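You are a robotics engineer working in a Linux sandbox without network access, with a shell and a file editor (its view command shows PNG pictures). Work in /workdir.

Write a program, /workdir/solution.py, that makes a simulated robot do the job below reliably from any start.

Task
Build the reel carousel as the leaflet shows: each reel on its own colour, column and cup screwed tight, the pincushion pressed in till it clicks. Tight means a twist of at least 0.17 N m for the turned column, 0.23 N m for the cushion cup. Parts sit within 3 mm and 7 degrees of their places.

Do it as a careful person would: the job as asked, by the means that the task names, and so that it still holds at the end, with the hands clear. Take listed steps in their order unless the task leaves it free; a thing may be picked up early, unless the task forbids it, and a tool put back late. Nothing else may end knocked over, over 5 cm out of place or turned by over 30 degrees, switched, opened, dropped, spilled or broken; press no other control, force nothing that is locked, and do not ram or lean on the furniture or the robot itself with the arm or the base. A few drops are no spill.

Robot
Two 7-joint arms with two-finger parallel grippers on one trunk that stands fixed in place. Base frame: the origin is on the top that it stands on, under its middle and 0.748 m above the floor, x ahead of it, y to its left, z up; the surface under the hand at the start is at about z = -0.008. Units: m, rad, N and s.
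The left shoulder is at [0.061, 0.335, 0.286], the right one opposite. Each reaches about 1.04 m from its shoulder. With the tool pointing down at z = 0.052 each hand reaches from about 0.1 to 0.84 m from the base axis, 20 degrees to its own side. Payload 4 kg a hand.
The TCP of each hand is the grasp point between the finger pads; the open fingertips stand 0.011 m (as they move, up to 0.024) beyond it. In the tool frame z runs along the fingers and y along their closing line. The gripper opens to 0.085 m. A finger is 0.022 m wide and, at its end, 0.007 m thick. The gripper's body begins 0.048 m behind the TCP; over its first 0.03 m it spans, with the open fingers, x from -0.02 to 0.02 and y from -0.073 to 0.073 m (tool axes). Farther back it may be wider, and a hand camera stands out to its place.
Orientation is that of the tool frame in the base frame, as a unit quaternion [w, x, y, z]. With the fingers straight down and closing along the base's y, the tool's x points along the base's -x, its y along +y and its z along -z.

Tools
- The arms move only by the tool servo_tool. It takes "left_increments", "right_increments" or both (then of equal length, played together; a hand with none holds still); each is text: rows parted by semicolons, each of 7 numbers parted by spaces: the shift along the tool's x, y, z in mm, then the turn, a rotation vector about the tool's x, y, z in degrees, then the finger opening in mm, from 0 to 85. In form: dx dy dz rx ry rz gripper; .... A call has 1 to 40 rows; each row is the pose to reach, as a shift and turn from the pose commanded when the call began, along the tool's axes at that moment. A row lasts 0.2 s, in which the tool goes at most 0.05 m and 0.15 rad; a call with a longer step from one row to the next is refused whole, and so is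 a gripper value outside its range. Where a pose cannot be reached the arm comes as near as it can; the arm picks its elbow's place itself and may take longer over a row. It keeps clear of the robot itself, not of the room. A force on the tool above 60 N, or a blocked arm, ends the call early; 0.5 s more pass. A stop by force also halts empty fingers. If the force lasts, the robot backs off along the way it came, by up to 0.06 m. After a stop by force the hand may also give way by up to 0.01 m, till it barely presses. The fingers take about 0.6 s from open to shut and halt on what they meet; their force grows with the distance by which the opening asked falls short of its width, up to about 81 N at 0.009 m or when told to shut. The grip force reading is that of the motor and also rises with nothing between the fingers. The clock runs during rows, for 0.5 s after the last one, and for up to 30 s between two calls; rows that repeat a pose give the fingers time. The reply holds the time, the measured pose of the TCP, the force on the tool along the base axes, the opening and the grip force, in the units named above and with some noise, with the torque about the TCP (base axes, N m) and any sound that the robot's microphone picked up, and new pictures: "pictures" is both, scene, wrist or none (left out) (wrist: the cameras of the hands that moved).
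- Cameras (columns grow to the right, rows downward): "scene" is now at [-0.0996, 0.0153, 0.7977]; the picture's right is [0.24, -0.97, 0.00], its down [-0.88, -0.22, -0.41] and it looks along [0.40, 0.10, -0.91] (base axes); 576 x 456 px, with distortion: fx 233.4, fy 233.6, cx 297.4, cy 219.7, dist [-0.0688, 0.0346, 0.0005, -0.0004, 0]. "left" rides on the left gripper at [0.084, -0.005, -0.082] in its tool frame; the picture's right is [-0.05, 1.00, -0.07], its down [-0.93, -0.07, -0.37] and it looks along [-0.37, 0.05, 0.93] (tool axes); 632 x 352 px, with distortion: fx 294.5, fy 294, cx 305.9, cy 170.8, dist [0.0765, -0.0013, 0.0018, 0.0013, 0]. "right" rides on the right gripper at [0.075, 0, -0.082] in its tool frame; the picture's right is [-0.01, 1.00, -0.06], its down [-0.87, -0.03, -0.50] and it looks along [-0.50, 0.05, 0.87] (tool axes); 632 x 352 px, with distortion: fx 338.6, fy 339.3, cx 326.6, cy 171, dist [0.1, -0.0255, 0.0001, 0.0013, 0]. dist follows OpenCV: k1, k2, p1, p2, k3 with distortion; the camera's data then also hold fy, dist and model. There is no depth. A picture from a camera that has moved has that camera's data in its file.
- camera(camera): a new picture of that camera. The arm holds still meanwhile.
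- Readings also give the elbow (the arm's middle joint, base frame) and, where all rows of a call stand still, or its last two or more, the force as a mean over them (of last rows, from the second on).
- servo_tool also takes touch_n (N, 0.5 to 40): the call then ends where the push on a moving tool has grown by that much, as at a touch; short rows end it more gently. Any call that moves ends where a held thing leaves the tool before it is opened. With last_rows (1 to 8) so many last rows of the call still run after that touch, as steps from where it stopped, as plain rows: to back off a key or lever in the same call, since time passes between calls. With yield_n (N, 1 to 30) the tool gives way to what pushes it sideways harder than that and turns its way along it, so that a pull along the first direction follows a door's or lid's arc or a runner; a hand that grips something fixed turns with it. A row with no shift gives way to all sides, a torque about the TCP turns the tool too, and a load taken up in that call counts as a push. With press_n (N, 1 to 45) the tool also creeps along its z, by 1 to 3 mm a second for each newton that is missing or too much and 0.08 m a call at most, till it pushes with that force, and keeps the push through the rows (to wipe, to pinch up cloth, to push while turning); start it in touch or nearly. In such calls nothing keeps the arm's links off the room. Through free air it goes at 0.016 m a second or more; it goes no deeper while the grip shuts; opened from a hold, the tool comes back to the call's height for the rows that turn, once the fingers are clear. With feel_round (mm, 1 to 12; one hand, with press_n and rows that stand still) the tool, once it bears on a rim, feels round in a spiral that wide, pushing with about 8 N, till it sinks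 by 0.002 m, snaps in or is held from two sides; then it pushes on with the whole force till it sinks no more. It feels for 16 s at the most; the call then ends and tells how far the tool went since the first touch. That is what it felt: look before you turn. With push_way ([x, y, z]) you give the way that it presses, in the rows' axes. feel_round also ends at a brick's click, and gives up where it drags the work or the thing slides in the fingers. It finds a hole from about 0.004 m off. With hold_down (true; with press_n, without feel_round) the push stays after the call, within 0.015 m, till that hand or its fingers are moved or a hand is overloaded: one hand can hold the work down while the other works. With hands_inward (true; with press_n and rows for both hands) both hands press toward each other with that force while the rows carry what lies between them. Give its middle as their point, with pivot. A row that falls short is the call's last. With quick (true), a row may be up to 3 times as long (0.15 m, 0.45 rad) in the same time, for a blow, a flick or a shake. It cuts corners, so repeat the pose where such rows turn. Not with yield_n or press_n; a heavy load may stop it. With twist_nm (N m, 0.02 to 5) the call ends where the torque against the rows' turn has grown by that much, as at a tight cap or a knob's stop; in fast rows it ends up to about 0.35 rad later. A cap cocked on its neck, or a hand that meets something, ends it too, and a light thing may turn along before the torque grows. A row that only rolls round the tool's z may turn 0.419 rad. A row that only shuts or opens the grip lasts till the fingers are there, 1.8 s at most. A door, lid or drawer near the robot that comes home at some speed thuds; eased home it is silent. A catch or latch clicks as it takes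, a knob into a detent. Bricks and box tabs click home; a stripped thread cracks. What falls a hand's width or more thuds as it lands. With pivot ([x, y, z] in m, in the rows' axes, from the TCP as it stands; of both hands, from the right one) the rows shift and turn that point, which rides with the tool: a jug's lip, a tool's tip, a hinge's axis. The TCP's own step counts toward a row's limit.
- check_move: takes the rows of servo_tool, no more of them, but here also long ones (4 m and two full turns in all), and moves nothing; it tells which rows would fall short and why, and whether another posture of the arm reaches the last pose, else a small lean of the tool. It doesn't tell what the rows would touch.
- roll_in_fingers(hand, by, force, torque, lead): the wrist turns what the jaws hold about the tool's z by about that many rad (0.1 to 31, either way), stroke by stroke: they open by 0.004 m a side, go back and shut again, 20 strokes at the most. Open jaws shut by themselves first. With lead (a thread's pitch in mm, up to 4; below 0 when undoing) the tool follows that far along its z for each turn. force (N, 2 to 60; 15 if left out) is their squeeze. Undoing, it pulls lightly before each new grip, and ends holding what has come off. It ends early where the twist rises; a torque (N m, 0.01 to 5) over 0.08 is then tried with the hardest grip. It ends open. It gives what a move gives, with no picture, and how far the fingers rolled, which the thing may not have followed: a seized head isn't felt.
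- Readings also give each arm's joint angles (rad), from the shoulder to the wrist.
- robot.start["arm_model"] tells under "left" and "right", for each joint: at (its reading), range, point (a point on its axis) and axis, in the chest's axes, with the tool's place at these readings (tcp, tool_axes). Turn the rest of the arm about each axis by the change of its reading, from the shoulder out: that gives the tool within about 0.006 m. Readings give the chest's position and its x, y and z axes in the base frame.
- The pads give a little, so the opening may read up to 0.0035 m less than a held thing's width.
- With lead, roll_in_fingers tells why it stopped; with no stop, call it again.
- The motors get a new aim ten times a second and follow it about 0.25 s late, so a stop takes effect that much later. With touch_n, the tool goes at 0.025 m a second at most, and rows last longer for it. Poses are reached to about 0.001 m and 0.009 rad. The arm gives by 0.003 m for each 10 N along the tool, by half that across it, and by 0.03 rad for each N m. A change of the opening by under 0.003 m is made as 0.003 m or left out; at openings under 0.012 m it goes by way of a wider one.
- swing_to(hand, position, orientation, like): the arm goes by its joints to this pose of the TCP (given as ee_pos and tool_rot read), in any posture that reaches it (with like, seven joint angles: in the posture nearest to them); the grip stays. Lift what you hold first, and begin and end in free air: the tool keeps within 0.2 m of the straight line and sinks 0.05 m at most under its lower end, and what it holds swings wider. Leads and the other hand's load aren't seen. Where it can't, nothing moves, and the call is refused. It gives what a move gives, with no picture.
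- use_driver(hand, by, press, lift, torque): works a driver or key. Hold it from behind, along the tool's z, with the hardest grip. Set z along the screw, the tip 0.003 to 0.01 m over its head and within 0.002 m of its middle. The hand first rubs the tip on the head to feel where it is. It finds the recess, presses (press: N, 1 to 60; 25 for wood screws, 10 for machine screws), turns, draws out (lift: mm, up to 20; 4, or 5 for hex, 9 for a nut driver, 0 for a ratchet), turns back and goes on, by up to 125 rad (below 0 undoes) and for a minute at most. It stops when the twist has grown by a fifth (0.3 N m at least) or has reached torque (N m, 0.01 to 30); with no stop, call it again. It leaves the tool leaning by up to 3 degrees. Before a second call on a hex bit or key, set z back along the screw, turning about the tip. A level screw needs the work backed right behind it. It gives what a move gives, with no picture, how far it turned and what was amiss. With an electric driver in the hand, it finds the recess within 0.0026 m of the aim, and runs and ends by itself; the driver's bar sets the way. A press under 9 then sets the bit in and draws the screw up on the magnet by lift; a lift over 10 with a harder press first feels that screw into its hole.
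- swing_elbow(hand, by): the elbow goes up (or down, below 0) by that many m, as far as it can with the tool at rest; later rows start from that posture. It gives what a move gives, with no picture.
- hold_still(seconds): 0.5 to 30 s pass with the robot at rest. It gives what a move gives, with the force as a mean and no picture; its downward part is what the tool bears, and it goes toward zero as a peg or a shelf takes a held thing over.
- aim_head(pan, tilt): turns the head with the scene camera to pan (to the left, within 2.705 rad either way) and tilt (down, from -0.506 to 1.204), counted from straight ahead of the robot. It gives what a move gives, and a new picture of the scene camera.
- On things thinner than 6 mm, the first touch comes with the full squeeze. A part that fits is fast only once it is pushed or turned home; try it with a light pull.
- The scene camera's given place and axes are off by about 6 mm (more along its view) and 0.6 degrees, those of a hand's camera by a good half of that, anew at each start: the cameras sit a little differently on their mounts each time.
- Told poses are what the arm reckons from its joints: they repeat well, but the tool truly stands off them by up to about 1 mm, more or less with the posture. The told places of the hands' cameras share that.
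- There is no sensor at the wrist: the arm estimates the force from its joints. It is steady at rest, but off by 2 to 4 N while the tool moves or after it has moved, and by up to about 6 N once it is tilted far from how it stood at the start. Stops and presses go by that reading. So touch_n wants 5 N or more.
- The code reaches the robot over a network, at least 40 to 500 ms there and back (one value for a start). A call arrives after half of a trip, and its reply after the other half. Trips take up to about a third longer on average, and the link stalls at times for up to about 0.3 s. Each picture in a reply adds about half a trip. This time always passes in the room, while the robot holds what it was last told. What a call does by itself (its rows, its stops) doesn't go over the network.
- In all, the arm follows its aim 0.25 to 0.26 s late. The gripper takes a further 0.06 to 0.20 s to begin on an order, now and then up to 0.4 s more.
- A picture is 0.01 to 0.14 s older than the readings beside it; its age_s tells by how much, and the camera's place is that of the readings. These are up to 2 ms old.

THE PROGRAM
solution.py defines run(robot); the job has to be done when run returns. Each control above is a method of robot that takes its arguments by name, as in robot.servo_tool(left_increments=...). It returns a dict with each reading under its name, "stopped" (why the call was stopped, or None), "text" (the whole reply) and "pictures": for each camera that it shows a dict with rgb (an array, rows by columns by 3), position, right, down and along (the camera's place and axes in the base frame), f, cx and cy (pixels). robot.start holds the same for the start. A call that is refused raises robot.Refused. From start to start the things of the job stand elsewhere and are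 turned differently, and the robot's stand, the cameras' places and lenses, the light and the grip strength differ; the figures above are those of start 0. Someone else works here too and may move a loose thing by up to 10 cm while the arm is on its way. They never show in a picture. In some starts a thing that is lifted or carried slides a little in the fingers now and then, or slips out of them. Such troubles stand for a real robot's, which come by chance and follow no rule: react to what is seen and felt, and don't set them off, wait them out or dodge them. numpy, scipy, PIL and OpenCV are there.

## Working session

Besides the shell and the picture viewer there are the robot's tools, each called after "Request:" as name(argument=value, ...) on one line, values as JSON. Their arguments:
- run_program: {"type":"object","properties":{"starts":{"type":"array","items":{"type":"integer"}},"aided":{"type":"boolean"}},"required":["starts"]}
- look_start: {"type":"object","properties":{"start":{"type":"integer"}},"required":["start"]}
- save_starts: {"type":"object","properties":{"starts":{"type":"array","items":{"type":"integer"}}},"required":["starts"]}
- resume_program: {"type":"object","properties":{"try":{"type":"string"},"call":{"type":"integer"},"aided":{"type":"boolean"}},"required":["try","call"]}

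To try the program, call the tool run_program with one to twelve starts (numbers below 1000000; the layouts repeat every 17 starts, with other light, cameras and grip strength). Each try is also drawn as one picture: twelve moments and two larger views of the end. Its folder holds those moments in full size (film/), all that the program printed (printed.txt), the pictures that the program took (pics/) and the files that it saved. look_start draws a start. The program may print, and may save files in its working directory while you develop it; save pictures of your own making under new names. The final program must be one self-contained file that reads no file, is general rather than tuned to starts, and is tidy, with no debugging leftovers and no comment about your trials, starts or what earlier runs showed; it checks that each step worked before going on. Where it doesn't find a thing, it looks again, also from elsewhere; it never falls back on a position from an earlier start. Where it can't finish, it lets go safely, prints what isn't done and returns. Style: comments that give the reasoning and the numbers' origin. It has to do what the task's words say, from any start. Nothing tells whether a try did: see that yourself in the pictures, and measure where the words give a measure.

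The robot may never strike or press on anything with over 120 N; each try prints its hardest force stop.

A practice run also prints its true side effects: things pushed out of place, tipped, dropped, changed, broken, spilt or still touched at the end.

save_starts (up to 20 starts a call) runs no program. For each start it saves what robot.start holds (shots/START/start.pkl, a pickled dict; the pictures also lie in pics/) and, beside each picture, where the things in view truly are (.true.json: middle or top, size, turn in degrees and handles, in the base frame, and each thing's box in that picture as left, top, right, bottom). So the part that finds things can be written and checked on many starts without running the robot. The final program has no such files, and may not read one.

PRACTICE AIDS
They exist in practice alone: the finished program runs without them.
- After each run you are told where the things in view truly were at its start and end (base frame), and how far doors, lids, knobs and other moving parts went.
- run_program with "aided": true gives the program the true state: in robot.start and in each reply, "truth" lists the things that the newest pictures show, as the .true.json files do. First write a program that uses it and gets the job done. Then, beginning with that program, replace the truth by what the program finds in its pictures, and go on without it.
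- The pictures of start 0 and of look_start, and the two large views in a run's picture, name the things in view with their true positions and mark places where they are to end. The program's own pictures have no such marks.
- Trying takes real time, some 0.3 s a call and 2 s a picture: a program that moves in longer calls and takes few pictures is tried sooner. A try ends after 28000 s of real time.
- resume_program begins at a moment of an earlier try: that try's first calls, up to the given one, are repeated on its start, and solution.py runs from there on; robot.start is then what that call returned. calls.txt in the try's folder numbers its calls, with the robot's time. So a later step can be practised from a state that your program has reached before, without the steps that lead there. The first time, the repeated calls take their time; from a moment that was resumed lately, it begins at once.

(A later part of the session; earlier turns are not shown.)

Request:
run_program(starts=[2,3,4,5,7,9,11,12,14,15,16], aided=true)

```text
start 2: the program crashed; ended at 5 s after 2 calls; force stops 0; side effects: none; picture: runs/010_start2/film.png
truly, at the start (base frame, m): carousel base middle [0.216, 0.063, 0.008], turned 66.0 degrees; red cotton reel middle [0.125, -0.213, 0.012], turned 79.0 degrees; blue cotton reel middle [0.156, -0.277, 0.012], turned -99.0 degrees; reel dowel middle [0.191, 0.374, 0.03], turned 35.0 degrees; green cotton reel middle [0.126, -0.038, 0.012], turned 55.0 degrees; reel dowel middle [0.188, 0.333, 0.03], turned -169.0 degrees; white cotton reel middle [0.397, 0.128, 0.012], turned 111.0 degrees; reel dowel middle [0.186, 0.292, 0.03], turned 93.0 degrees; purple cotton reel middle [0.205, -0.192, 0.012], turned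 167.0 degrees; reel dowel middle [0.183, 0.251, 0.03], turned 82.0 degrees; black cotton reel middle [0.262, -0.073, 0.012], turned -138.0 degrees; thimble shelf middle [0.382, 0.299, 0.002], turned -19.0 degrees; steel thimble middle [0.382, -0.028, 0.003], turned 91.0 degrees; steel thimble middle [0.357, -0.3, 0.003], turned -158.0 degrees; turned column middle [0.476, 0.467, 0.008], turned -102.0 degrees; cushion cup middle [0.327, -0.107, 0.004], turned 3.0 degrees
truly, at the end (base frame, m): carousel base middle [0.216, 0.063, 0.008], turned 66.0 degrees; red cotton reel middle [0.125, -0.213, 0.012], turned 79.0 degrees; reel dowel middle [0.194, 0.415, 0.03], turned -178.0 degrees; blue cotton reel middle [0.156, -0.277, 0.012], turned -99.0 degrees; reel dowel middle [0.191, 0.374, 0.03], turned 35.0 degrees; green cotton reel middle [0.126, -0.038, 0.012], turned 55.0 degrees; reel dowel middle [0.188, 0.333, 0.03], turned -169.0 degrees; white cotton reel middle [0.397, 0.128, 0.012], turned 111.0 degrees; reel dowel middle [0.186, 0.292, 0.03], turned 93.0 degrees; purple cotton reel middle [0.205, -0.192, 0.012], turned 167.0 degrees; reel dowel middle [0.183, 0.251, 0.03], turned 82.0 degrees; black cotton reel middle [0.262, -0.073, 0.012], turned -138.0 degrees; thimble shelf middle [0.382, 0.299, 0.002], turned -19.0 degrees; steel thimble middle [0.382, -0.028, 0.003], turned 91.0 degrees; steel thimble middle [0.357, -0.3, 0.003], turned -158.0 degrees; turned column middle [0.476, 0.467, 0.008], turned -102.0 degrees
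Traceback (most recent call last):
  File "solution.py", line 701, in run
    for a in sorted(M.arms.values(),key=lambda a:-a.at[1]*SIDE[a.hand]): M.park(a)
                                                                         ~~~~~~^^^
  File "solution.py", line 679, in park
    self.travel(arm, rest, alone=True)
    ~~~~~~~~~~~^^^^^^^^^^^^^^^^^^^^^^^
  File "solution.py", line 668, in travel
    stopped = arm.play(self.route(arm, goal, gauge), rest)
  File "solution.py", line 526, in play
    stopped = self.rows(rows, **options)["stopped"]
              ~~~~~~~~~^^^^^^^^^^^^^^^^^
  File "solution.py", line 516, in rows
    raise Trouble(reply["text"].splitlines()[-1])
<run_path>.Trouble: head pan, tilt: [-0.497, 1.1]

start 3: the program ran to its end; ended at 72 s after 34 calls; force stops 0; side effects: none; picture: runs/010_start3/film.png
truly, at the start (base frame, m): carousel base middle [0.368, -0.117, 0.015], turned -104.0 degrees; reel dowel middle [0.095, 0.238, 0.037], turned 75.0 degrees; red cotton reel middle [0.267, -0.231, 0.019], turned 6.0 degrees; reel dowel middle [0.104, 0.196, 0.037], turned 32.0 degrees; blue cotton reel middle [0.244, -0.365, 0.019], turned 114.0 degrees; reel dowel middle [0.113, 0.154, 0.037], turned -18.0 degrees; green cotton reel middle [0.334, -0.461, 0.019], turned -141.0 degrees; reel dowel middle [0.121, 0.111, 0.037], turned -142.0 degrees; white cotton reel middle [0.339, -0.392, 0.019], turned 26.0 degrees; reel dowel middle [0.13, 0.069, 0.037], turned -39.0 degrees; purple cotton reel middle [0.401, -0.247, 0.019], turned 54.0 degrees; reel dowel middle [0.139, 0.027, 0.037], turned -161.0 degrees; black cotton reel middle [0.497, -0.325, 0.019], turned -103.0 degrees; thimble shelf middle [0.547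, 0.233, 0.008], turned 89.0 degrees; steel thimble middle [0.139, -0.325, 0.009], turned -174.0 degrees; steel thimble middle [0.541, -0.397, 0.009], turned -39.0 degrees
truly, at the end (base frame, m): carousel base middle [0.368, -0.117, 0.015], turned -104.0 degrees; reel dowel middle [0.095, 0.238, 0.037], turned 75.0 degrees; red cotton reel middle [0.267, -0.231, 0.019], turned 6.0 degrees; reel dowel middle [0.104, 0.196, 0.037], turned 32.0 degrees; blue cotton reel middle [0.244, -0.365, 0.019], turned 114.0 degrees; reel dowel middle [0.113, 0.154, 0.037], turned -18.0 degrees; green cotton reel middle [0.334, -0.461, 0.019], turned -141.0 degrees; reel dowel middle [0.121, 0.111, 0.037], turned -142.0 degrees; white cotton reel middle [0.339, -0.392, 0.019], turned 26.0 degrees; reel dowel middle [0.13, 0.069, 0.037], turned -39.0 degrees; purple cotton reel middle [0.401, -0.247, 0.019], turned 54.0 degrees; reel dowel middle [0.139, 0.027, 0.037], turned -161.0 degrees; black cotton reel middle [0.497, -0.325, 0.019], turned -103.0 degrees; thimble shelf middle [0.547, 0.233, 0.008], turned 89.0 degrees; steel thimble middle [0.139, -0.325, 0.009], turned -174.0 degrees; steel thimble middle [0.541, -0.397, 0.009], turned -39.0 degrees

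start 4: the program ran to its end; ended at 79 s after 36 calls; force stops 0; side effects: none; picture: runs/010_start4/film.png
truly, at the start (base frame, m): carousel base middle [0.388, 0.24, 0.009], turned -105.0 degrees; reel dowel middle [0.418, 0.611, 0.03], turned -37.0 degrees; red cotton reel middle [0.441, 0.125, 0.013], turned -1.0 degrees; blue cotton reel middle [0.418, 0.051, 0.013], turned 156.0 degrees; green cotton reel middle [0.299, -0.013, 0.013], turned -56.0 degrees; reel dowel middle [0.361, 0.506, 0.03], turned -125.0 degrees; white cotton reel middle [0.248, 0.063, 0.013], turned -139.0 degrees; reel dowel middle [0.342, 0.471, 0.03], turned -17.0 degrees; purple cotton reel middle [0.25, 0.179, 0.013], turned -146.0 degrees; black cotton reel middle [0.111, -0.08, 0.013], turned 168.0 degrees; thimble shelf middle [0.208, 0.467, 0.003], turned -42.0 degrees; steel thimble middle [0.391, 0.011, 0.004], turned 82.0 degrees; steel thimble middle [0.235, 0.114, 0.004], turned -153.0 degrees; turned column middle [0.48, 0.4, 0.009], turned -98.0 degrees; cushion cup middle [0.307, -0.187, 0.005], turned -172.0 degrees; red pincushion middle [0.379, -0.083, 0.01], turned 68.0 degrees
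truly, at the end (base frame, m): carousel base middle [0.388, 0.24, 0.009], turned -105.0 degrees; red cotton reel middle [0.441, 0.125, 0.013], turned -1.0 degrees; blue cotton reel middle [0.321, 0.073, 0.013], turned 151.0 degrees; green cotton reel middle [0.299, -0.013, 0.013], turned -56.0 degrees; white cotton reel middle [0.248, 0.063, 0.013], turned -139.0 degrees; purple cotton reel middle [0.25, 0.179, 0.013], turned -146.0 degrees; black cotton reel middle [0.111, -0.08, 0.013], turned 168.0 degrees; thimble shelf middle [0.208, 0.467, 0.003], turned -42.0 degrees; steel thimble middle [0.391, 0.011, 0.004], turned 82.0 degrees; steel thimble middle [0.235, 0.114, 0.004], turned -153.0 degrees; turned column middle [0.48, 0.4, 0.009], turned -98.0 degrees; cushion cup middle [0.307, -0.187, 0.005], turned -172.0 degrees; red pincushion middle [0.379, -0.083, 0.01], turned 68.0 degrees; leaflet middle [0.643, 0.191, 0.132], turned -99.0 degrees; dowel holder middle [0.371, 0.524, 0.004], turned -118.0 degrees; plaster hill middle [0.233, -0.515, 0.003], turned -77.0 degrees

start 5: the program ran to its end; ended at 71 s after 33 calls; force stops 0; side effects: none; picture: runs/010_start5/film.png
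truly, at the start (base frame, m): carousel base middle [0.337, -0.203, 0.016], turned -90.0 degrees; reel dowel middle [0.269, 0.177, 0.038], turned 25.0 degrees; reel dowel middle [0.259, 0.136, 0.038], turned -35.0 degrees; blue cotton reel middle [0.358, -0.368, 0.02], turned 100.0 degrees; reel dowel middle [0.249, 0.095, 0.038], turned -55.0 degrees; green cotton reel middle [0.186, -0.129, 0.02], turned 45.0 degrees; reel dowel middle [0.239, 0.053, 0.038], turned -20.0 degrees; white cotton reel middle [0.231, -0.392, 0.02], turned -89.0 degrees; reel dowel middle [0.229, 0.012, 0.038], turned -124.0 degrees; purple cotton reel middle [0.062, -0.52, 0.02], turned 112.0 degrees; reel dowel middle [0.219, -0.029, 0.038], turned 84.0 degrees; black cotton reel middle [0.159, -0.194, 0.02], turned -75.0 degrees; thimble shelf middle [0.367, 0.003, 0.009], turned 18.0 degrees; steel thimble middle [0.075, -0.243, 0.01], turned -147.0 degrees; steel thimble middle [0.358, -0.566, 0.01], turned -65.0 degrees; turned column middle [0.45, 0.214, 0.016], turned 91.0 degrees
truly, at the end (base frame, m): carousel base middle [0.337, -0.203, 0.016], turned -90.0 degrees; reel dowel middle [0.269, 0.177, 0.038], turned 25.0 degrees; reel dowel middle [0.259, 0.136, 0.038], turned -35.0 degrees; blue cotton reel middle [0.358, -0.368, 0.02], turned 100.0 degrees; reel dowel middle [0.249, 0.095, 0.038], turned -55.0 degrees; green cotton reel middle [0.186, -0.129, 0.02], turned 45.0 degrees; reel dowel middle [0.239, 0.053, 0.038], turned -20.0 degrees; white cotton reel middle [0.231, -0.392, 0.02], turned -89.0 degrees; reel dowel middle [0.229, 0.012, 0.038], turned -124.0 degrees; purple cotton reel middle [0.062, -0.52, 0.02], turned 112.0 degrees; reel dowel middle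 [0.219, -0.029, 0.038], turned 84.0 degrees; black cotton reel middle [0.159, -0.194, 0.02], turned -75.0 degrees; thimble shelf middle [0.367, 0.003, 0.009], turned 18.0 degrees; steel thimble middle [0.075, -0.243, 0.01], turned -147.0 degrees; steel thimble middle [0.358, -0.566, 0.01], turned -65.0 degrees; turned column middle [0.45, 0.214, 0.016], turned 91.0 degrees

start 7: the program ran to its end; ended at 84 s after 32 calls; force stops 0; side effects: none; picture: runs/010_start7/film.png
truly, at the start (base frame, m): carousel base middle [0.364, 0.408, 0.012], turned -62.0 degrees; reel dowel middle [0.099, 0.705, 0.034], turned -130.0 degrees; red cotton reel middle [0.164, 0.246, 0.016], turned 120.0 degrees; reel dowel middle [0.125, 0.671, 0.034], turned -142.0 degrees; blue cotton reel middle [0.241, 0.3, 0.016], turned 53.0 degrees; reel dowel middle [0.15, 0.638, 0.034], turned 24.0 degrees; green cotton reel middle [0.13, 0.435, 0.016], turned 166.0 degrees; reel dowel middle [0.175, 0.604, 0.034], turned 98.0 degrees; white cotton reel middle [0.551, -0.036, 0.016], turned 1.0 degrees; reel dowel middle [0.201, 0.57, 0.034], turned 37.0 degrees; purple cotton reel middle [0.406, 0.118, 0.016], turned 119.0 degrees; reel dowel middle [0.226, 0.536, 0.034], turned -82.0 degrees; black cotton reel middle [0.265, 0.137, 0.016], turned 94.0 degrees; thimble shelf middle [0.383, 0.581, 0.006], turned -94.0 degrees; steel thimble middle [0.333, 0.055, 0.007], turned 16.0 degrees; steel thimble middle [0.186, 0.103, 0.007], turned -56.0 degrees
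truly, at the end (base frame, m): carousel base middle [0.364, 0.408, 0.012], turned -62.0 degrees; reel dowel middle [0.099, 0.705, 0.034], turned -130.0 degrees; red cotton reel middle [0.164, 0.246, 0.016], turned 120.0 degrees; reel dowel middle [0.125, 0.671, 0.034], turned -142.0 degrees; blue cotton reel middle [0.241, 0.3, 0.016], turned 53.0 degrees; white cotton reel middle [0.551, -0.036, 0.016], turned 1.0 degrees; purple cotton reel middle [0.406, 0.118, 0.016], turned 119.0 degrees; black cotton reel middle [0.265, 0.137, 0.016], turned 94.0 degrees; thimble shelf middle [0.383, 0.581, 0.006], turned -94.0 degrees; steel thimble middle [0.333, 0.055, 0.007], turned 16.0 degrees; steel thimble middle [0.186, 0.103, 0.007], turned -56.0 degrees; cushion cup middle [0.466, 0.17, 0.008], turned -95.0 degrees; red pincushion middle [0.581, 0.123, 0.013], turned -35.0 degrees; leaflet middle [0.604, 0.412, 0.119], turned -83.0 degrees; dowel holder middle [0.163, 0.621, 0.007], turned -53.0 degrees; white miller figure middle [0.357, -0.658, 0.03], turned -84.0 degrees

start 9: the program ran to its end; ended at 100 s after 43 calls; force stops 0; side effects: none; picture: runs/010_start9/film.png
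truly, at the start (base frame, m): carousel base middle [0.314, 0.18, 0.015], turned -81.0 degrees; red cotton reel middle [0.448, 0.082, 0.019], turned 31.0 degrees; blue cotton reel middle [0.268, -0.212, 0.019], turned 91.0 degrees; green cotton reel middle [0.451, 0.209, 0.019], turned 64.0 degrees; white cotton reel middle [0.453, -0.215, 0.019], turned -61.0 degrees; purple cotton reel middle [0.137, -0.05, 0.019], turned 153.0 degrees; black cotton reel middle [0.153, -0.102, 0.019], turned 104.0 degrees; thimble shelf middle [0.474, 0.371, 0.009], turned -125.0 degrees; steel thimble middle [0.415, -0.026, 0.01], turned -120.0 degrees; steel thimble middle [0.31, -0.028, 0.01], turned 178.0 degrees; turned column middle [0.353, 0.594, 0.015], turned -52.0 degrees; cushion cup middle [0.473, -0.015, 0.011], turned 100.0 degrees; red pincushion middle [0.5, -0.267, 0.016], turned 108.0 degrees; dowel holder middle [0.316, 0.406, 0.01], turned -96.0 degrees; mill roof middle [0.264, -0.286, 0.031], turned -123.0 degrees; leaflet middle [0.651, 0.109, 0.131], turned -95.0 degrees
truly, at the end (base frame, m): carousel base middle [0.314, 0.18, 0.015], turned -81.0 degrees; reel dowel middle [0.326, 0.502, 0.035], turned -62.0 degrees; red cotton reel middle [0.448, 0.082, 0.019], turned 31.0 degrees; blue cotton reel middle [0.268, -0.212, 0.019], turned 91.0 degrees; green cotton reel middle [0.451, 0.209, 0.019], turned 64.0 degrees; reel dowel middle [0.314, 0.387, 0.035], turned -150.0 degrees; white cotton reel middle [0.453, -0.215, 0.019], turned -61.0 degrees; reel dowel middle [0.31, 0.349, 0.035], turned 70.0 degrees; purple cotton reel middle [0.206, -0.035, 0.019], turned 154.0 degrees; reel dowel middle [0.306, 0.31, 0.035], turned -98.0 degrees;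 black cotton reel middle [0.153, -0.102, 0.019], turned 104.0 degrees; thimble shelf middle [0.474, 0.371, 0.009], turned -125.0 degrees; steel thimble middle [0.415, -0.026, 0.01], turned -120.0 degrees; steel thimble middle [0.31, -0.028, 0.01], turned 178.0 degrees; turned column middle [0.353, 0.594, 0.015], turned -52.0 degrees; cushion cup middle [0.473, -0.015, 0.011], turned 100.0 degrees

start 11: the program ran to its end; ended at 101 s after 39 calls; force stops 0; side effects: none; picture: runs/010_start11/film.png
truly, at the start (base frame, m): carousel base middle [0.338, 0.082, 0.009], turned -96.0 degrees; red cotton reel middle [0.579, -0.199, 0.012], turned -179.0 degrees; reel dowel middle [0.197, 0.413, 0.028], turned 32.0 degrees; blue cotton reel middle [0.347, -0.14, 0.012], turned -130.0 degrees; reel dowel middle [0.199, 0.375, 0.028], turned -14.0 degrees; green cotton reel middle [0.389, -0.079, 0.012], turned 108.0 degrees; reel dowel middle [0.2, 0.337, 0.028], turned 1.0 degrees; white cotton reel middle [0.623, -0.139, 0.012], turned 109.0 degrees; reel dowel middle [0.202, 0.299, 0.028], turned 31.0 degrees; purple cotton reel middle [0.301, -0.248, 0.012], turned 74.0 degrees; reel dowel middle [0.204, 0.261, 0.028], turned -123.0 degrees; black cotton reel middle [0.17, -0.001, 0.012], turned -2.0 degrees; thimble shelf middle [0.35, 0.312, 0.003], turned 116.0 degrees; steel thimble middle [0.347, -0.293, 0.004], turned -62.0 degrees; steel thimble middle [0.47, -0.056, 0.004], turned 121.0 degrees; turned column middle [0.0, 0.181, 0.008], turned -135.0 degrees
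truly, at the end (base frame, m): carousel base middle [0.338, 0.082, 0.009], turned -96.0 degrees; red cotton reel middle [0.579, -0.199, 0.012], turned -179.0 degrees; reel dowel middle [0.197, 0.413, 0.028], turned 32.0 degrees; blue cotton reel middle [0.347, -0.14, 0.012], turned -130.0 degrees; reel dowel middle [0.199, 0.375, 0.028], turned -14.0 degrees; green cotton reel middle [0.389, -0.079, 0.012], turned 108.0 degrees; reel dowel middle [0.2, 0.337, 0.028], turned 1.0 degrees; white cotton reel middle [0.623, -0.139, 0.012], turned 109.0 degrees; reel dowel middle [0.202, 0.299, 0.028], turned 31.0 degrees; purple cotton reel middle [0.301, -0.248, 0.012], turned 74.0 degrees; reel dowel middle [0.204, 0.261, 0.028], turned -123.0 degrees; black cotton reel middle [0.17, -0.001, 0.012], turned -2.0 degrees; thimble shelf middle [0.35, 0.312, 0.003], turned 116.0 degrees; steel thimble middle [0.347, -0.293, 0.004], turned -62.0 degrees; steel thimble middle [0.47, -0.056, 0.004], turned 121.0 degrees; turned column middle [0.0, 0.181, 0.008], turned -135.0 degrees

start 12: the program ran to its end; ended at 93 s after 40 calls; force stops 0; side effects: none; picture: runs/010_start12/film.png
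truly, at the start (base frame, m): carousel base middle [0.291, 0.045, 0.01], turned -100.0 degrees; red cotton reel middle [0.148, -0.019, 0.014], turned 124.0 degrees; blue cotton reel middle [0.213, -0.211, 0.014], turned -104.0 degrees; green cotton reel middle [0.153, -0.248, 0.014], turned -6.0 degrees; white cotton reel middle [0.138, -0.107, 0.014], turned -178.0 degrees; purple cotton reel middle [0.063, -0.245, 0.014], turned -74.0 degrees; black cotton reel middle [0.303, -0.314, 0.014], turned 168.0 degrees; thimble shelf middle [0.278, 0.284, 0.005], turned 157.0 degrees; steel thimble middle [0.31, -0.235, 0.006], turned 119.0 degrees; turned column middle [0.445, 0.339, 0.01], turned -110.0 degrees; cushion cup middle [0.391, -0.089, 0.007], turned -162.0 degrees; red pincushion middle [0.315, -0.131, 0.011], turned -21.0 degrees; leaflet middle [0.538, 0.03, 0.123], turned -94.0 degrees; sail cross middle [0.345, -0.468, 0.035], turned -150.0 degrees; sail holder middle [0.345, -0.468, 0.016], turned -150.0 degrees; mill roof middle [0.219, -0.362, 0.027], turned -100.0 degrees
truly, at the end (base frame, m): carousel base middle [0.291, 0.045, 0.01], turned -100.0 degrees; red cotton reel middle [0.148, -0.019, 0.014], turned 124.0 degrees; blue cotton reel middle [0.213, -0.211, 0.014], turned -104.0 degrees; green cotton reel middle [0.153, -0.248, 0.014], turned -6.0 degrees; white cotton reel middle [0.138, -0.107, 0.014], turned -178.0 degrees; purple cotton reel middle [0.063, -0.245, 0.014], turned -74.0 degrees; black cotton reel middle [0.303, -0.314, 0.014], turned 168.0 degrees; thimble shelf middle [0.278, 0.284, 0.005], turned 157.0 degrees; steel thimble middle [0.31, -0.235, 0.006], turned 119.0 degrees; turned column middle [0.445, 0.339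, 0.01], turned -110.0 degrees; cushion cup middle [0.391, -0.089, 0.007], turned -162.0 degrees; red pincushion middle [0.315, -0.131, 0.011], turned -21.0 degrees; leaflet middle [0.538, 0.03, 0.123], turned -94.0 degrees; dowel holder middle [0.182, 0.385, 0.006], turned -92.0 degrees; mill roof middle [0.219, -0.362, 0.027], turned -100.0 degrees

start 14: the program crashed; ended at 18 s after 4 calls; force stops 0; side effects: none; picture: runs/010_start14/film.png
truly, at the start (base frame, m): carousel base middle [0.176, 0.527, 0.008], turned -72.0 degrees; reel dowel middle [0.165, 0.981, 0.029], turned -125.0 degrees; red cotton reel middle [0.339, 0.502, 0.012], turned 9.0 degrees; reel dowel middle [0.178, 0.943, 0.029], turned 120.0 degrees; blue cotton reel middle [0.392, 0.433, 0.012], turned -26.0 degrees; reel dowel middle [0.192, 0.905, 0.029], turned 120.0 degrees; green cotton reel middle [0.259, 0.311, 0.012], turned 11.0 degrees; reel dowel middle [0.206, 0.867, 0.029], turned 3.0 degrees; white cotton reel middle [0.319, 0.324, 0.012], turned 168.0 degrees; reel dowel middle [0.219, 0.829, 0.029], turned 145.0 degrees; purple cotton reel middle [0.307, 0.779, 0.012], turned 81.0 degrees; reel dowel middle [0.233, 0.791, 0.029], turned -84.0 degrees; black cotton reel middle [0.34, 0.413, 0.012], turned 66.0 degrees; thimble shelf middle [0.454, 1.001, 0.002], turned -23.0 degrees; steel thimble middle [0.478, 0.271, 0.003], turned -109.0 degrees; steel thimble middle [0.453, 0.384, 0.003], turned 35.0 degrees
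truly, at the end (base frame, m): carousel base middle [0.176, 0.527, 0.008], turned -72.0 degrees; reel dowel middle [0.165, 0.981, 0.029], turned -125.0 degrees; red cotton reel middle [0.339, 0.502, 0.012], turned 9.0 degrees; reel dowel middle [0.178, 0.943, 0.029], turned 120.0 degrees; blue cotton reel middle [0.392, 0.433, 0.012], turned -26.0 degrees; reel dowel middle [0.192, 0.905, 0.029], turned 120.0 degrees; green cotton reel middle [0.259, 0.311, 0.012], turned 11.0 degrees; reel dowel middle [0.206, 0.867, 0.029], turned 3.0 degrees; white cotton reel middle [0.319, 0.324, 0.012], turned 168.0 degrees; reel dowel middle [0.219, 0.829, 0.029], turned 145.0 degrees; purple cotton reel middle [0.307, 0.779, 0.012], turned 81.0 degrees; reel dowel middle [0.233, 0.791, 0.029], turned -84.0 degrees; black cotton reel middle [0.34, 0.413, 0.012], turned 66.0 degrees; thimble shelf middle [0.454, 1.001, 0.002], turned -23.0 degrees; steel thimble middle [0.478, 0.271, 0.003], turned -109.0 degrees; steel thimble middle [0.453, 0.384, 0.003], turned 35.0 degrees
Traceback (most recent call last):
  File "solution.py", line 711, in run
    if C: go(a,C[0]); view(a.hand,link.call('camera',camera=a.hand),'survey'); room.rebuild(MAST[:0])
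          ~~^^^^^^^^
  File "solution.py", line 698, in go
    M.travel(a,p,rest); print(a.hand,p.at.round(2),round(p.heading,2),round(p.lean,2),'err',((a.at-p.at)*1000).round(1),'elbow',round(norm(posture(a.hand,p)[0]-a.reading('elbow')),3),'cpu',round(time.process_time()-t,2),'dt',round(link.readings['clock']-c,1))
    ~~~~~~~~^^^^^^^^^^
  File "solution.py", line 668, in travel
    stopped = arm.play(self.route(arm, goal, gauge), rest)
                       ~~~~~~~~~~^^^^^^^^^^^^^^^^^^
  File "solution.py", line 661, in route
    raise Trouble(f"the {arm.hand} hand finds no free way")
<run_path>.Trouble: the left hand finds no free way

start 15: the program ran to its end; ended at 104 s after 38 calls; force stops 0; side effects: none; picture: runs/010_start15/film.png
truly, at the start (base frame, m): carousel base middle [0.353, -0.031, 0.008], turned -47.0 degrees; reel dowel middle [0.381, 0.331, 0.029], turned -140.0 degrees; red cotton reel middle [0.359, -0.311, 0.012], turned 72.0 degrees; reel dowel middle [0.379, 0.29, 0.029], turned -153.0 degrees; blue cotton reel middle [0.183, -0.178, 0.012], turned -100.0 degrees; reel dowel middle [0.377, 0.25, 0.029], turned 146.0 degrees; green cotton reel middle [0.123, 0.054, 0.012], turned 84.0 degrees; reel dowel middle [0.375, 0.209, 0.029], turned -143.0 degrees; white cotton reel middle [0.504, -0.423, 0.012], turned -74.0 degrees; reel dowel middle [0.373, 0.168, 0.029], turned -77.0 degrees; purple cotton reel middle [0.393, -0.209, 0.012], turned -36.0 degrees; reel dowel middle [0.371, 0.127, 0.029], turned -14.0 degrees; black cotton reel middle [0.326, -0.451, 0.012], turned -12.0 degrees; thimble shelf middle [0.549, 0.238, 0.001], turned 153.0 degrees; steel thimble middle [0.149, -0.314, 0.003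], turned 36.0 degrees; steel thimble middle [0.305, -0.301, 0.003], turned -51.0 degrees
truly, at the end (base frame, m): carousel base middle [0.353, -0.031, 0.008], turned -47.0 degrees; reel dowel middle [0.381, 0.331, 0.029], turned -140.0 degrees; red cotton reel middle [0.359, -0.311, 0.012], turned 72.0 degrees; blue cotton reel middle [0.183, -0.178, 0.012], turned -100.0 degrees; green cotton reel middle [0.123, 0.054, 0.012], turned 84.0 degrees; white cotton reel middle [0.504, -0.423, 0.012], turned -74.0 degrees; purple cotton reel middle [0.393, -0.209, 0.012], turned -36.0 degrees; black cotton reel middle [0.326, -0.451, 0.012], turned -12.0 degrees; thimble shelf middle [0.549, 0.238, 0.001], turned 153.0 degrees; steel thimble middle [0.149, -0.314, 0.003], turned 36.0 degrees; steel thimble middle [0.305, -0.301, 0.003], turned -51.0 degrees; turned column middle [0.297, 0.216, 0.007], turned 78.0 degrees; cushion cup middle [0.245, -0.38, 0.004], turned -22.0 degrees; red pincushion middle [0.344, -0.249, 0.008], turned 85.0 degrees; leaflet middle [0.612, -0.095, 0.123], turned -105.0 degrees; dowel holder middle [0.376, 0.229, 0.003], turned -93.0 degrees

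start 16: the program ran to its end; ended at 103 s after 35 calls; force stops 0; side effects: none; picture: runs/010_start16/film.png
truly, at the start (base frame, m): carousel base middle [0.308, 0.262, 0.01], turned -99.0 degrees; reel dowel middle [0.342, 0.64, 0.033], turned -83.0 degrees; red cotton reel middle [0.381, 0.096, 0.014], turned -175.0 degrees; reel dowel middle [0.352, 0.598, 0.033], turned 109.0 degrees; blue cotton reel middle [0.372, -0.031, 0.014], turned 21.0 degrees; reel dowel middle [0.362, 0.556, 0.033], turned 136.0 degrees; green cotton reel middle [0.494, 0.139, 0.014], turned -93.0 degrees; reel dowel middle [0.372, 0.514, 0.033], turned -153.0 degrees; white cotton reel middle [0.284, -0.01, 0.014], turned 10.0 degrees; reel dowel middle [0.382, 0.472, 0.033], turned 8.0 degrees; purple cotton reel middle [0.461, 0.233, 0.014], turned 103.0 degrees; reel dowel middle [0.392, 0.43, 0.033], turned 177.0 degrees; black cotton reel middle [0.118, 0.186, 0.014], turned 20.0 degrees; thimble shelf middle [0.052, 0.49, 0.004], turned -160.0 degrees; steel thimble middle [0.121, 0.006, 0.005], turned -76.0 degrees; steel thimble middle [0.204, 0.141, 0.005], turned -46.0 degrees
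truly, at the end (base frame, m): carousel base middle [0.308, 0.262, 0.01], turned -99.0 degrees; reel dowel middle [0.342, 0.64, 0.033], turned -83.0 degrees; red cotton reel middle [0.381, 0.096, 0.014], turned -175.0 degrees; reel dowel middle [0.352, 0.598, 0.033], turned 109.0 degrees; blue cotton reel middle [0.372, -0.031, 0.014], turned 21.0 degrees; reel dowel middle [0.362, 0.556, 0.033], turned 136.0 degrees; green cotton reel middle [0.494, 0.139, 0.014], turned -93.0 degrees; reel dowel middle [0.372, 0.514, 0.033], turned -153.0 degrees; white cotton reel middle [0.284, -0.01, 0.014], turned 10.0 degrees; reel dowel middle [0.382, 0.472, 0.033], turned 8.0 degrees; purple cotton reel middle [0.461, 0.233, 0.014], turned 103.0 degrees; reel dowel middle [0.392, 0.43, 0.033], turned 177.0 degrees; black cotton reel middle [0.118, 0.186, 0.014], turned 20.0 degrees; thimble shelf middle [0.052, 0.49, 0.004], turned -160.0 degrees; steel thimble middle [0.121, 0.006, 0.005], turned -76.0 degrees; steel thimble middle [0.204, 0.141, 0.005], turned -46.0 degrees
```

```bash
cd /workdir; grep -H "no look\|TROUBLE" runs/010*/log.txt
```

```text
runs/010_start11/log.txt:no look steel thimble
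runs/010_start11/log.txt:no look reel dowel
runs/010_start11/log.txt:no look red cotton reel
runs/010_start12/log.txt:no look steel thimble
runs/010_start12/log.txt:no look reel dowel
runs/010_start12/log.txt:no look purple cotton reel
runs/010_start15/log.txt:no look steel thimble
runs/010_start15/log.txt:no look steel thimble
runs/010_start15/log.txt:no look turned column
runs/010_start16/log.txt:no look reel dowel
runs/010_start3/log.txt:no look steel thimble
runs/010_start3/log.txt:no look steel thimble
runs/010_start3/log.txt:no look reel dowel
runs/010_start3/log.txt:TROUBLE the left hand finds no free way
runs/010_start4/log.txt:no look thimble shelf
runs/010_start4/log.txt:no look cushion cup
runs/010_start4/log.txt:no look reel dowel
runs/010_start4/log.txt:no look black cotton reel
runs/010_start5/log.txt:no look steel thimble
runs/010_start5/log.txt:no look steel thimble
runs/010_start5/log.txt:no look red cotton reel
runs/010_start5/log.txt:no look white cotton reel
runs/010_start7/log.txt:no look turned column
runs/010_start7/log.txt:no look red pincushion
runs/010_start7/log.txt:no look reel dowel
runs/010_start7/log.txt:no look green cotton reel
runs/010_start9/log.txt:TROUBLE the right hand finds no free way
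```

```bash
cd /workdir && ls dev dev/src runs && wc -l dev/src/*.py && cat dev/src/a_head.py dev/src/b_robot.py
```

```text
dev:
a.png
b.png
collect.py
crop.py
kin0.py
lay.py
m0.png
m1.png
mont.py
rect.py
src
t1.py
t2.py
x1.py
x2.py
x3.py
x4.py
xlib.py

dev/src:
a_head.py
b_robot.py
c_parts.py
d_view.py
g_room.py
h_arm.py

runs:
002_start1
003_start0
004_start17
005_start17
006_start17
007_start17
008_start17
009_start1
009_start14
010_start11
010_start12
010_start14
010_start15
010_start16
010_start2
010_start3
010_start4
010_start5
010_start7
010_start9
   65 dev/src/a_head.py
   88 dev/src/b_robot.py
  114 dev/src/c_parts.py
  100 dev/src/d_view.py
   84 dev/src/g_room.py
  230 dev/src/h_arm.py
  681 total
"""Builds the reel carousel in the leaflet's order.

Column, six dowels, six reels, thimble shelf, cushion cup, pincushion, two thimbles.

Every part is a solid of revolution, so one outline model serves to find it, to measure
it and to keep the hand clear of it. The hand cameras are calibrated on the carousel's
base, which also gives the table's height and the kit's size. Each part is looked at just
before it is gripped, looked at in the fingers, set in by feel and looked at in its place.
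Lengths are in m, angles in rad and forces in N, unless a comment says mm.
"""
from collections import namedtuple

import cv2
import numpy as np
from scipy import ndimage
from scipy.optimize import least_squares, linear_sum_assignment
from scipy.spatial.transform import Rotation

MM = 0.001
UP = np.array([0.0, 0.0, 1.0])


class Trouble(Exception):
    """A step did not work; it may be tried again after a new look."""


def wrap(angle):
    return (angle + np.pi) % (2 * np.pi) - np.pi


def norm(v):
    return np.sqrt((v * v).sum(-1))


def unit(v):
    return v / np.maximum(norm(v), 1e-12)[..., None]


def level(angle):
    """The level unit vector(s) at this bearing."""
    return np.stack([np.cos(angle), np.sin(angle), np.zeros_like(angle)], -1)


def bearing(v):
    return float(np.arctan2(v[1], v[0]))


def turn_y(angle):
    c, s = np.cos(angle), np.sin(angle)
    return np.array([[c, 0, s], [0, 1, 0], [-s, 0, c]])


def turn_z(angle):
    c, s = np.cos(angle), np.sin(angle)
    return np.array([[c, -s, 0], [s, c, 0], [0, 0, 1]])


def turn_by(vector):
    return cv2.Rodrigues(np.asarray(vector, float))[0]


def around(count):
    return np.arange(count) * (2 * np.pi / count)


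# ---------------------------------------------------------------- the robot's build

SIDE = {"left": 1, "right": -1}
# From robot.start["arm_model"]: shoulder, elbow and wrist are as good as points, and the
# right arm mirrors the left one.
SHOULDER = {hand: np.array([0.06, 0.33 * side, 0.286]) for hand, side in SIDE.items()}
UPPER_ARM, FOREARM, WRIST_TO_TCP = 0.4208, 0.3144, 0.3095
WIDE_OPEN = 85 * MM


class Pose(namedtuple("Pose", "at heading lean")):
    """A tool pose whose jaws close along a level line.

    heading is the bearing of the camera's side of the hand; lean tips the wrist that way.
    """

    @property
    def axes(self):
        return turn_z(self.heading) @ turn_y(self.lean) * [1, -1, -1]

    @property
    def wrist(self):
        return self.at - WRIST_TO_TCP * self.axes[:, 2]

    def shifted(self, by):
        return self._replace(at=self.at + by)


def posture(hand, pose):
    """The elbow of the elbow-up posture, and how far (rad) the joints stay from trouble."""
    reach = pose.wrist - SHOULDER[hand]
    span = np.clip(norm(reach), 0.12, UPPER_ARM + FOREARM - 1e-4)
    bend = np.arccos((span**2 - UPPER_ARM**2 - FOREARM**2) / (2 * UPPER_ARM * FOREARM))
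    pitch = np.arctan2(norm(reach[:2]), reach[2]) - np.arcsin(FOREARM * np.sin(bend) / span)
    plane = turn_z(bearing(reach))
    elbow = SHOULDER[hand] + UPPER_ARM * plane @ turn_y(pitch)[:, 2]
    rest = (plane @ turn_y(pitch + bend)).T @ pose.axes
    twist, nod = np.arctan2(rest[1, 2], rest[0, 2]), np.arccos(np.clip(rest[2, 2], -1, 1))
    roll = np.arctan2(-rest[2, 1], rest[2, 0])
    # The joints end at 2.53 (elbow), 2.04 (nod) and 3.05 (roll). A straight elbow or wrist
    # is singular, and a forearm twisted past 2.2 is about to flip the wrist over.
    return elbow, min(2 * (2.53 - bend), bend - 0.2, 2.04 - nod, nod - 0.1,
                      3.05 - abs(roll), 2.2 - abs(twist))


def fingertip(opening):
    """How far the tips stand beyond the TCP: they swing on 57 mm links, from 11 to 24 mm."""
    return np.sqrt(0.057**2 - (opening / 2 - 0.006) ** 2) - 0.0328


def hand_balls(opening):
    """The hand as balls (x, y, z, radius) in the tool frame, from side views of it, in mm."""
    half, tip, part = opening / 2 / MM, fingertip(opening) / MM, opening / WIDE_OPEN
    side = [(x, half + 3.5, tip - 4, 4) for x in (-8, 0, 8)]
    side += [(x, half + 7, tip - up, 6.5) for x in (-5, 5) for up in (12, 23, 34)]
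    side += [(0, half + 8 + 10 * part, tip - 48, 13), (0, 36 + 22 * part, -48, 17),
             (0, 48 + 10 * part, -72, 19), (0, 18, -70, 22),
             (78, 8, -101, 24), (58, 25, -152, 24)]
    middle = [(-43, 0, -101, 21)] + [(0, 0, -back, 43) for back in (128, 170, 215, 260)]
    return np.vstack([side, np.multiply(side, [1, -1, 1, 1]), middle]) * MM


def rod(start, end, radius, count):
    return np.c_[np.linspace(start, end, count), np.full(count, radius)]


def placed(balls, at, axes):
    return np.c_[at + balls[:, :3] @ axes.T, balls[:, 3]]


def gap(balls, others):
    """The least distance between two sets of balls."""
    apart = norm(balls[:, None, :3] - others[None, :, :3])
    return (apart - balls[:, None, 3] - others[None, :, 3]).min()


def stand_balls(hand):
    top = SHOULDER[hand]
    return np.vstack([rod(top * [1, 1, 0], top, 0.049, 14), np.r_[top, 0.07]])


# The camera mast as the hand cameras show it: pedestal, foot plate and backward leaning pole.
MAST = np.vstack([rod([0, 0, 0], [0, 0, 0.06], 0.05, 4),
                  rod([-0.06, 0, 0.1], [0.06, 0, 0.1], 0.03, 7),
                  rod([0, 0, 0.12], [-0.2, 0, 0.75], 0.028, 24),
                  [-0.13, 0, 0.8, 0.08]])
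```

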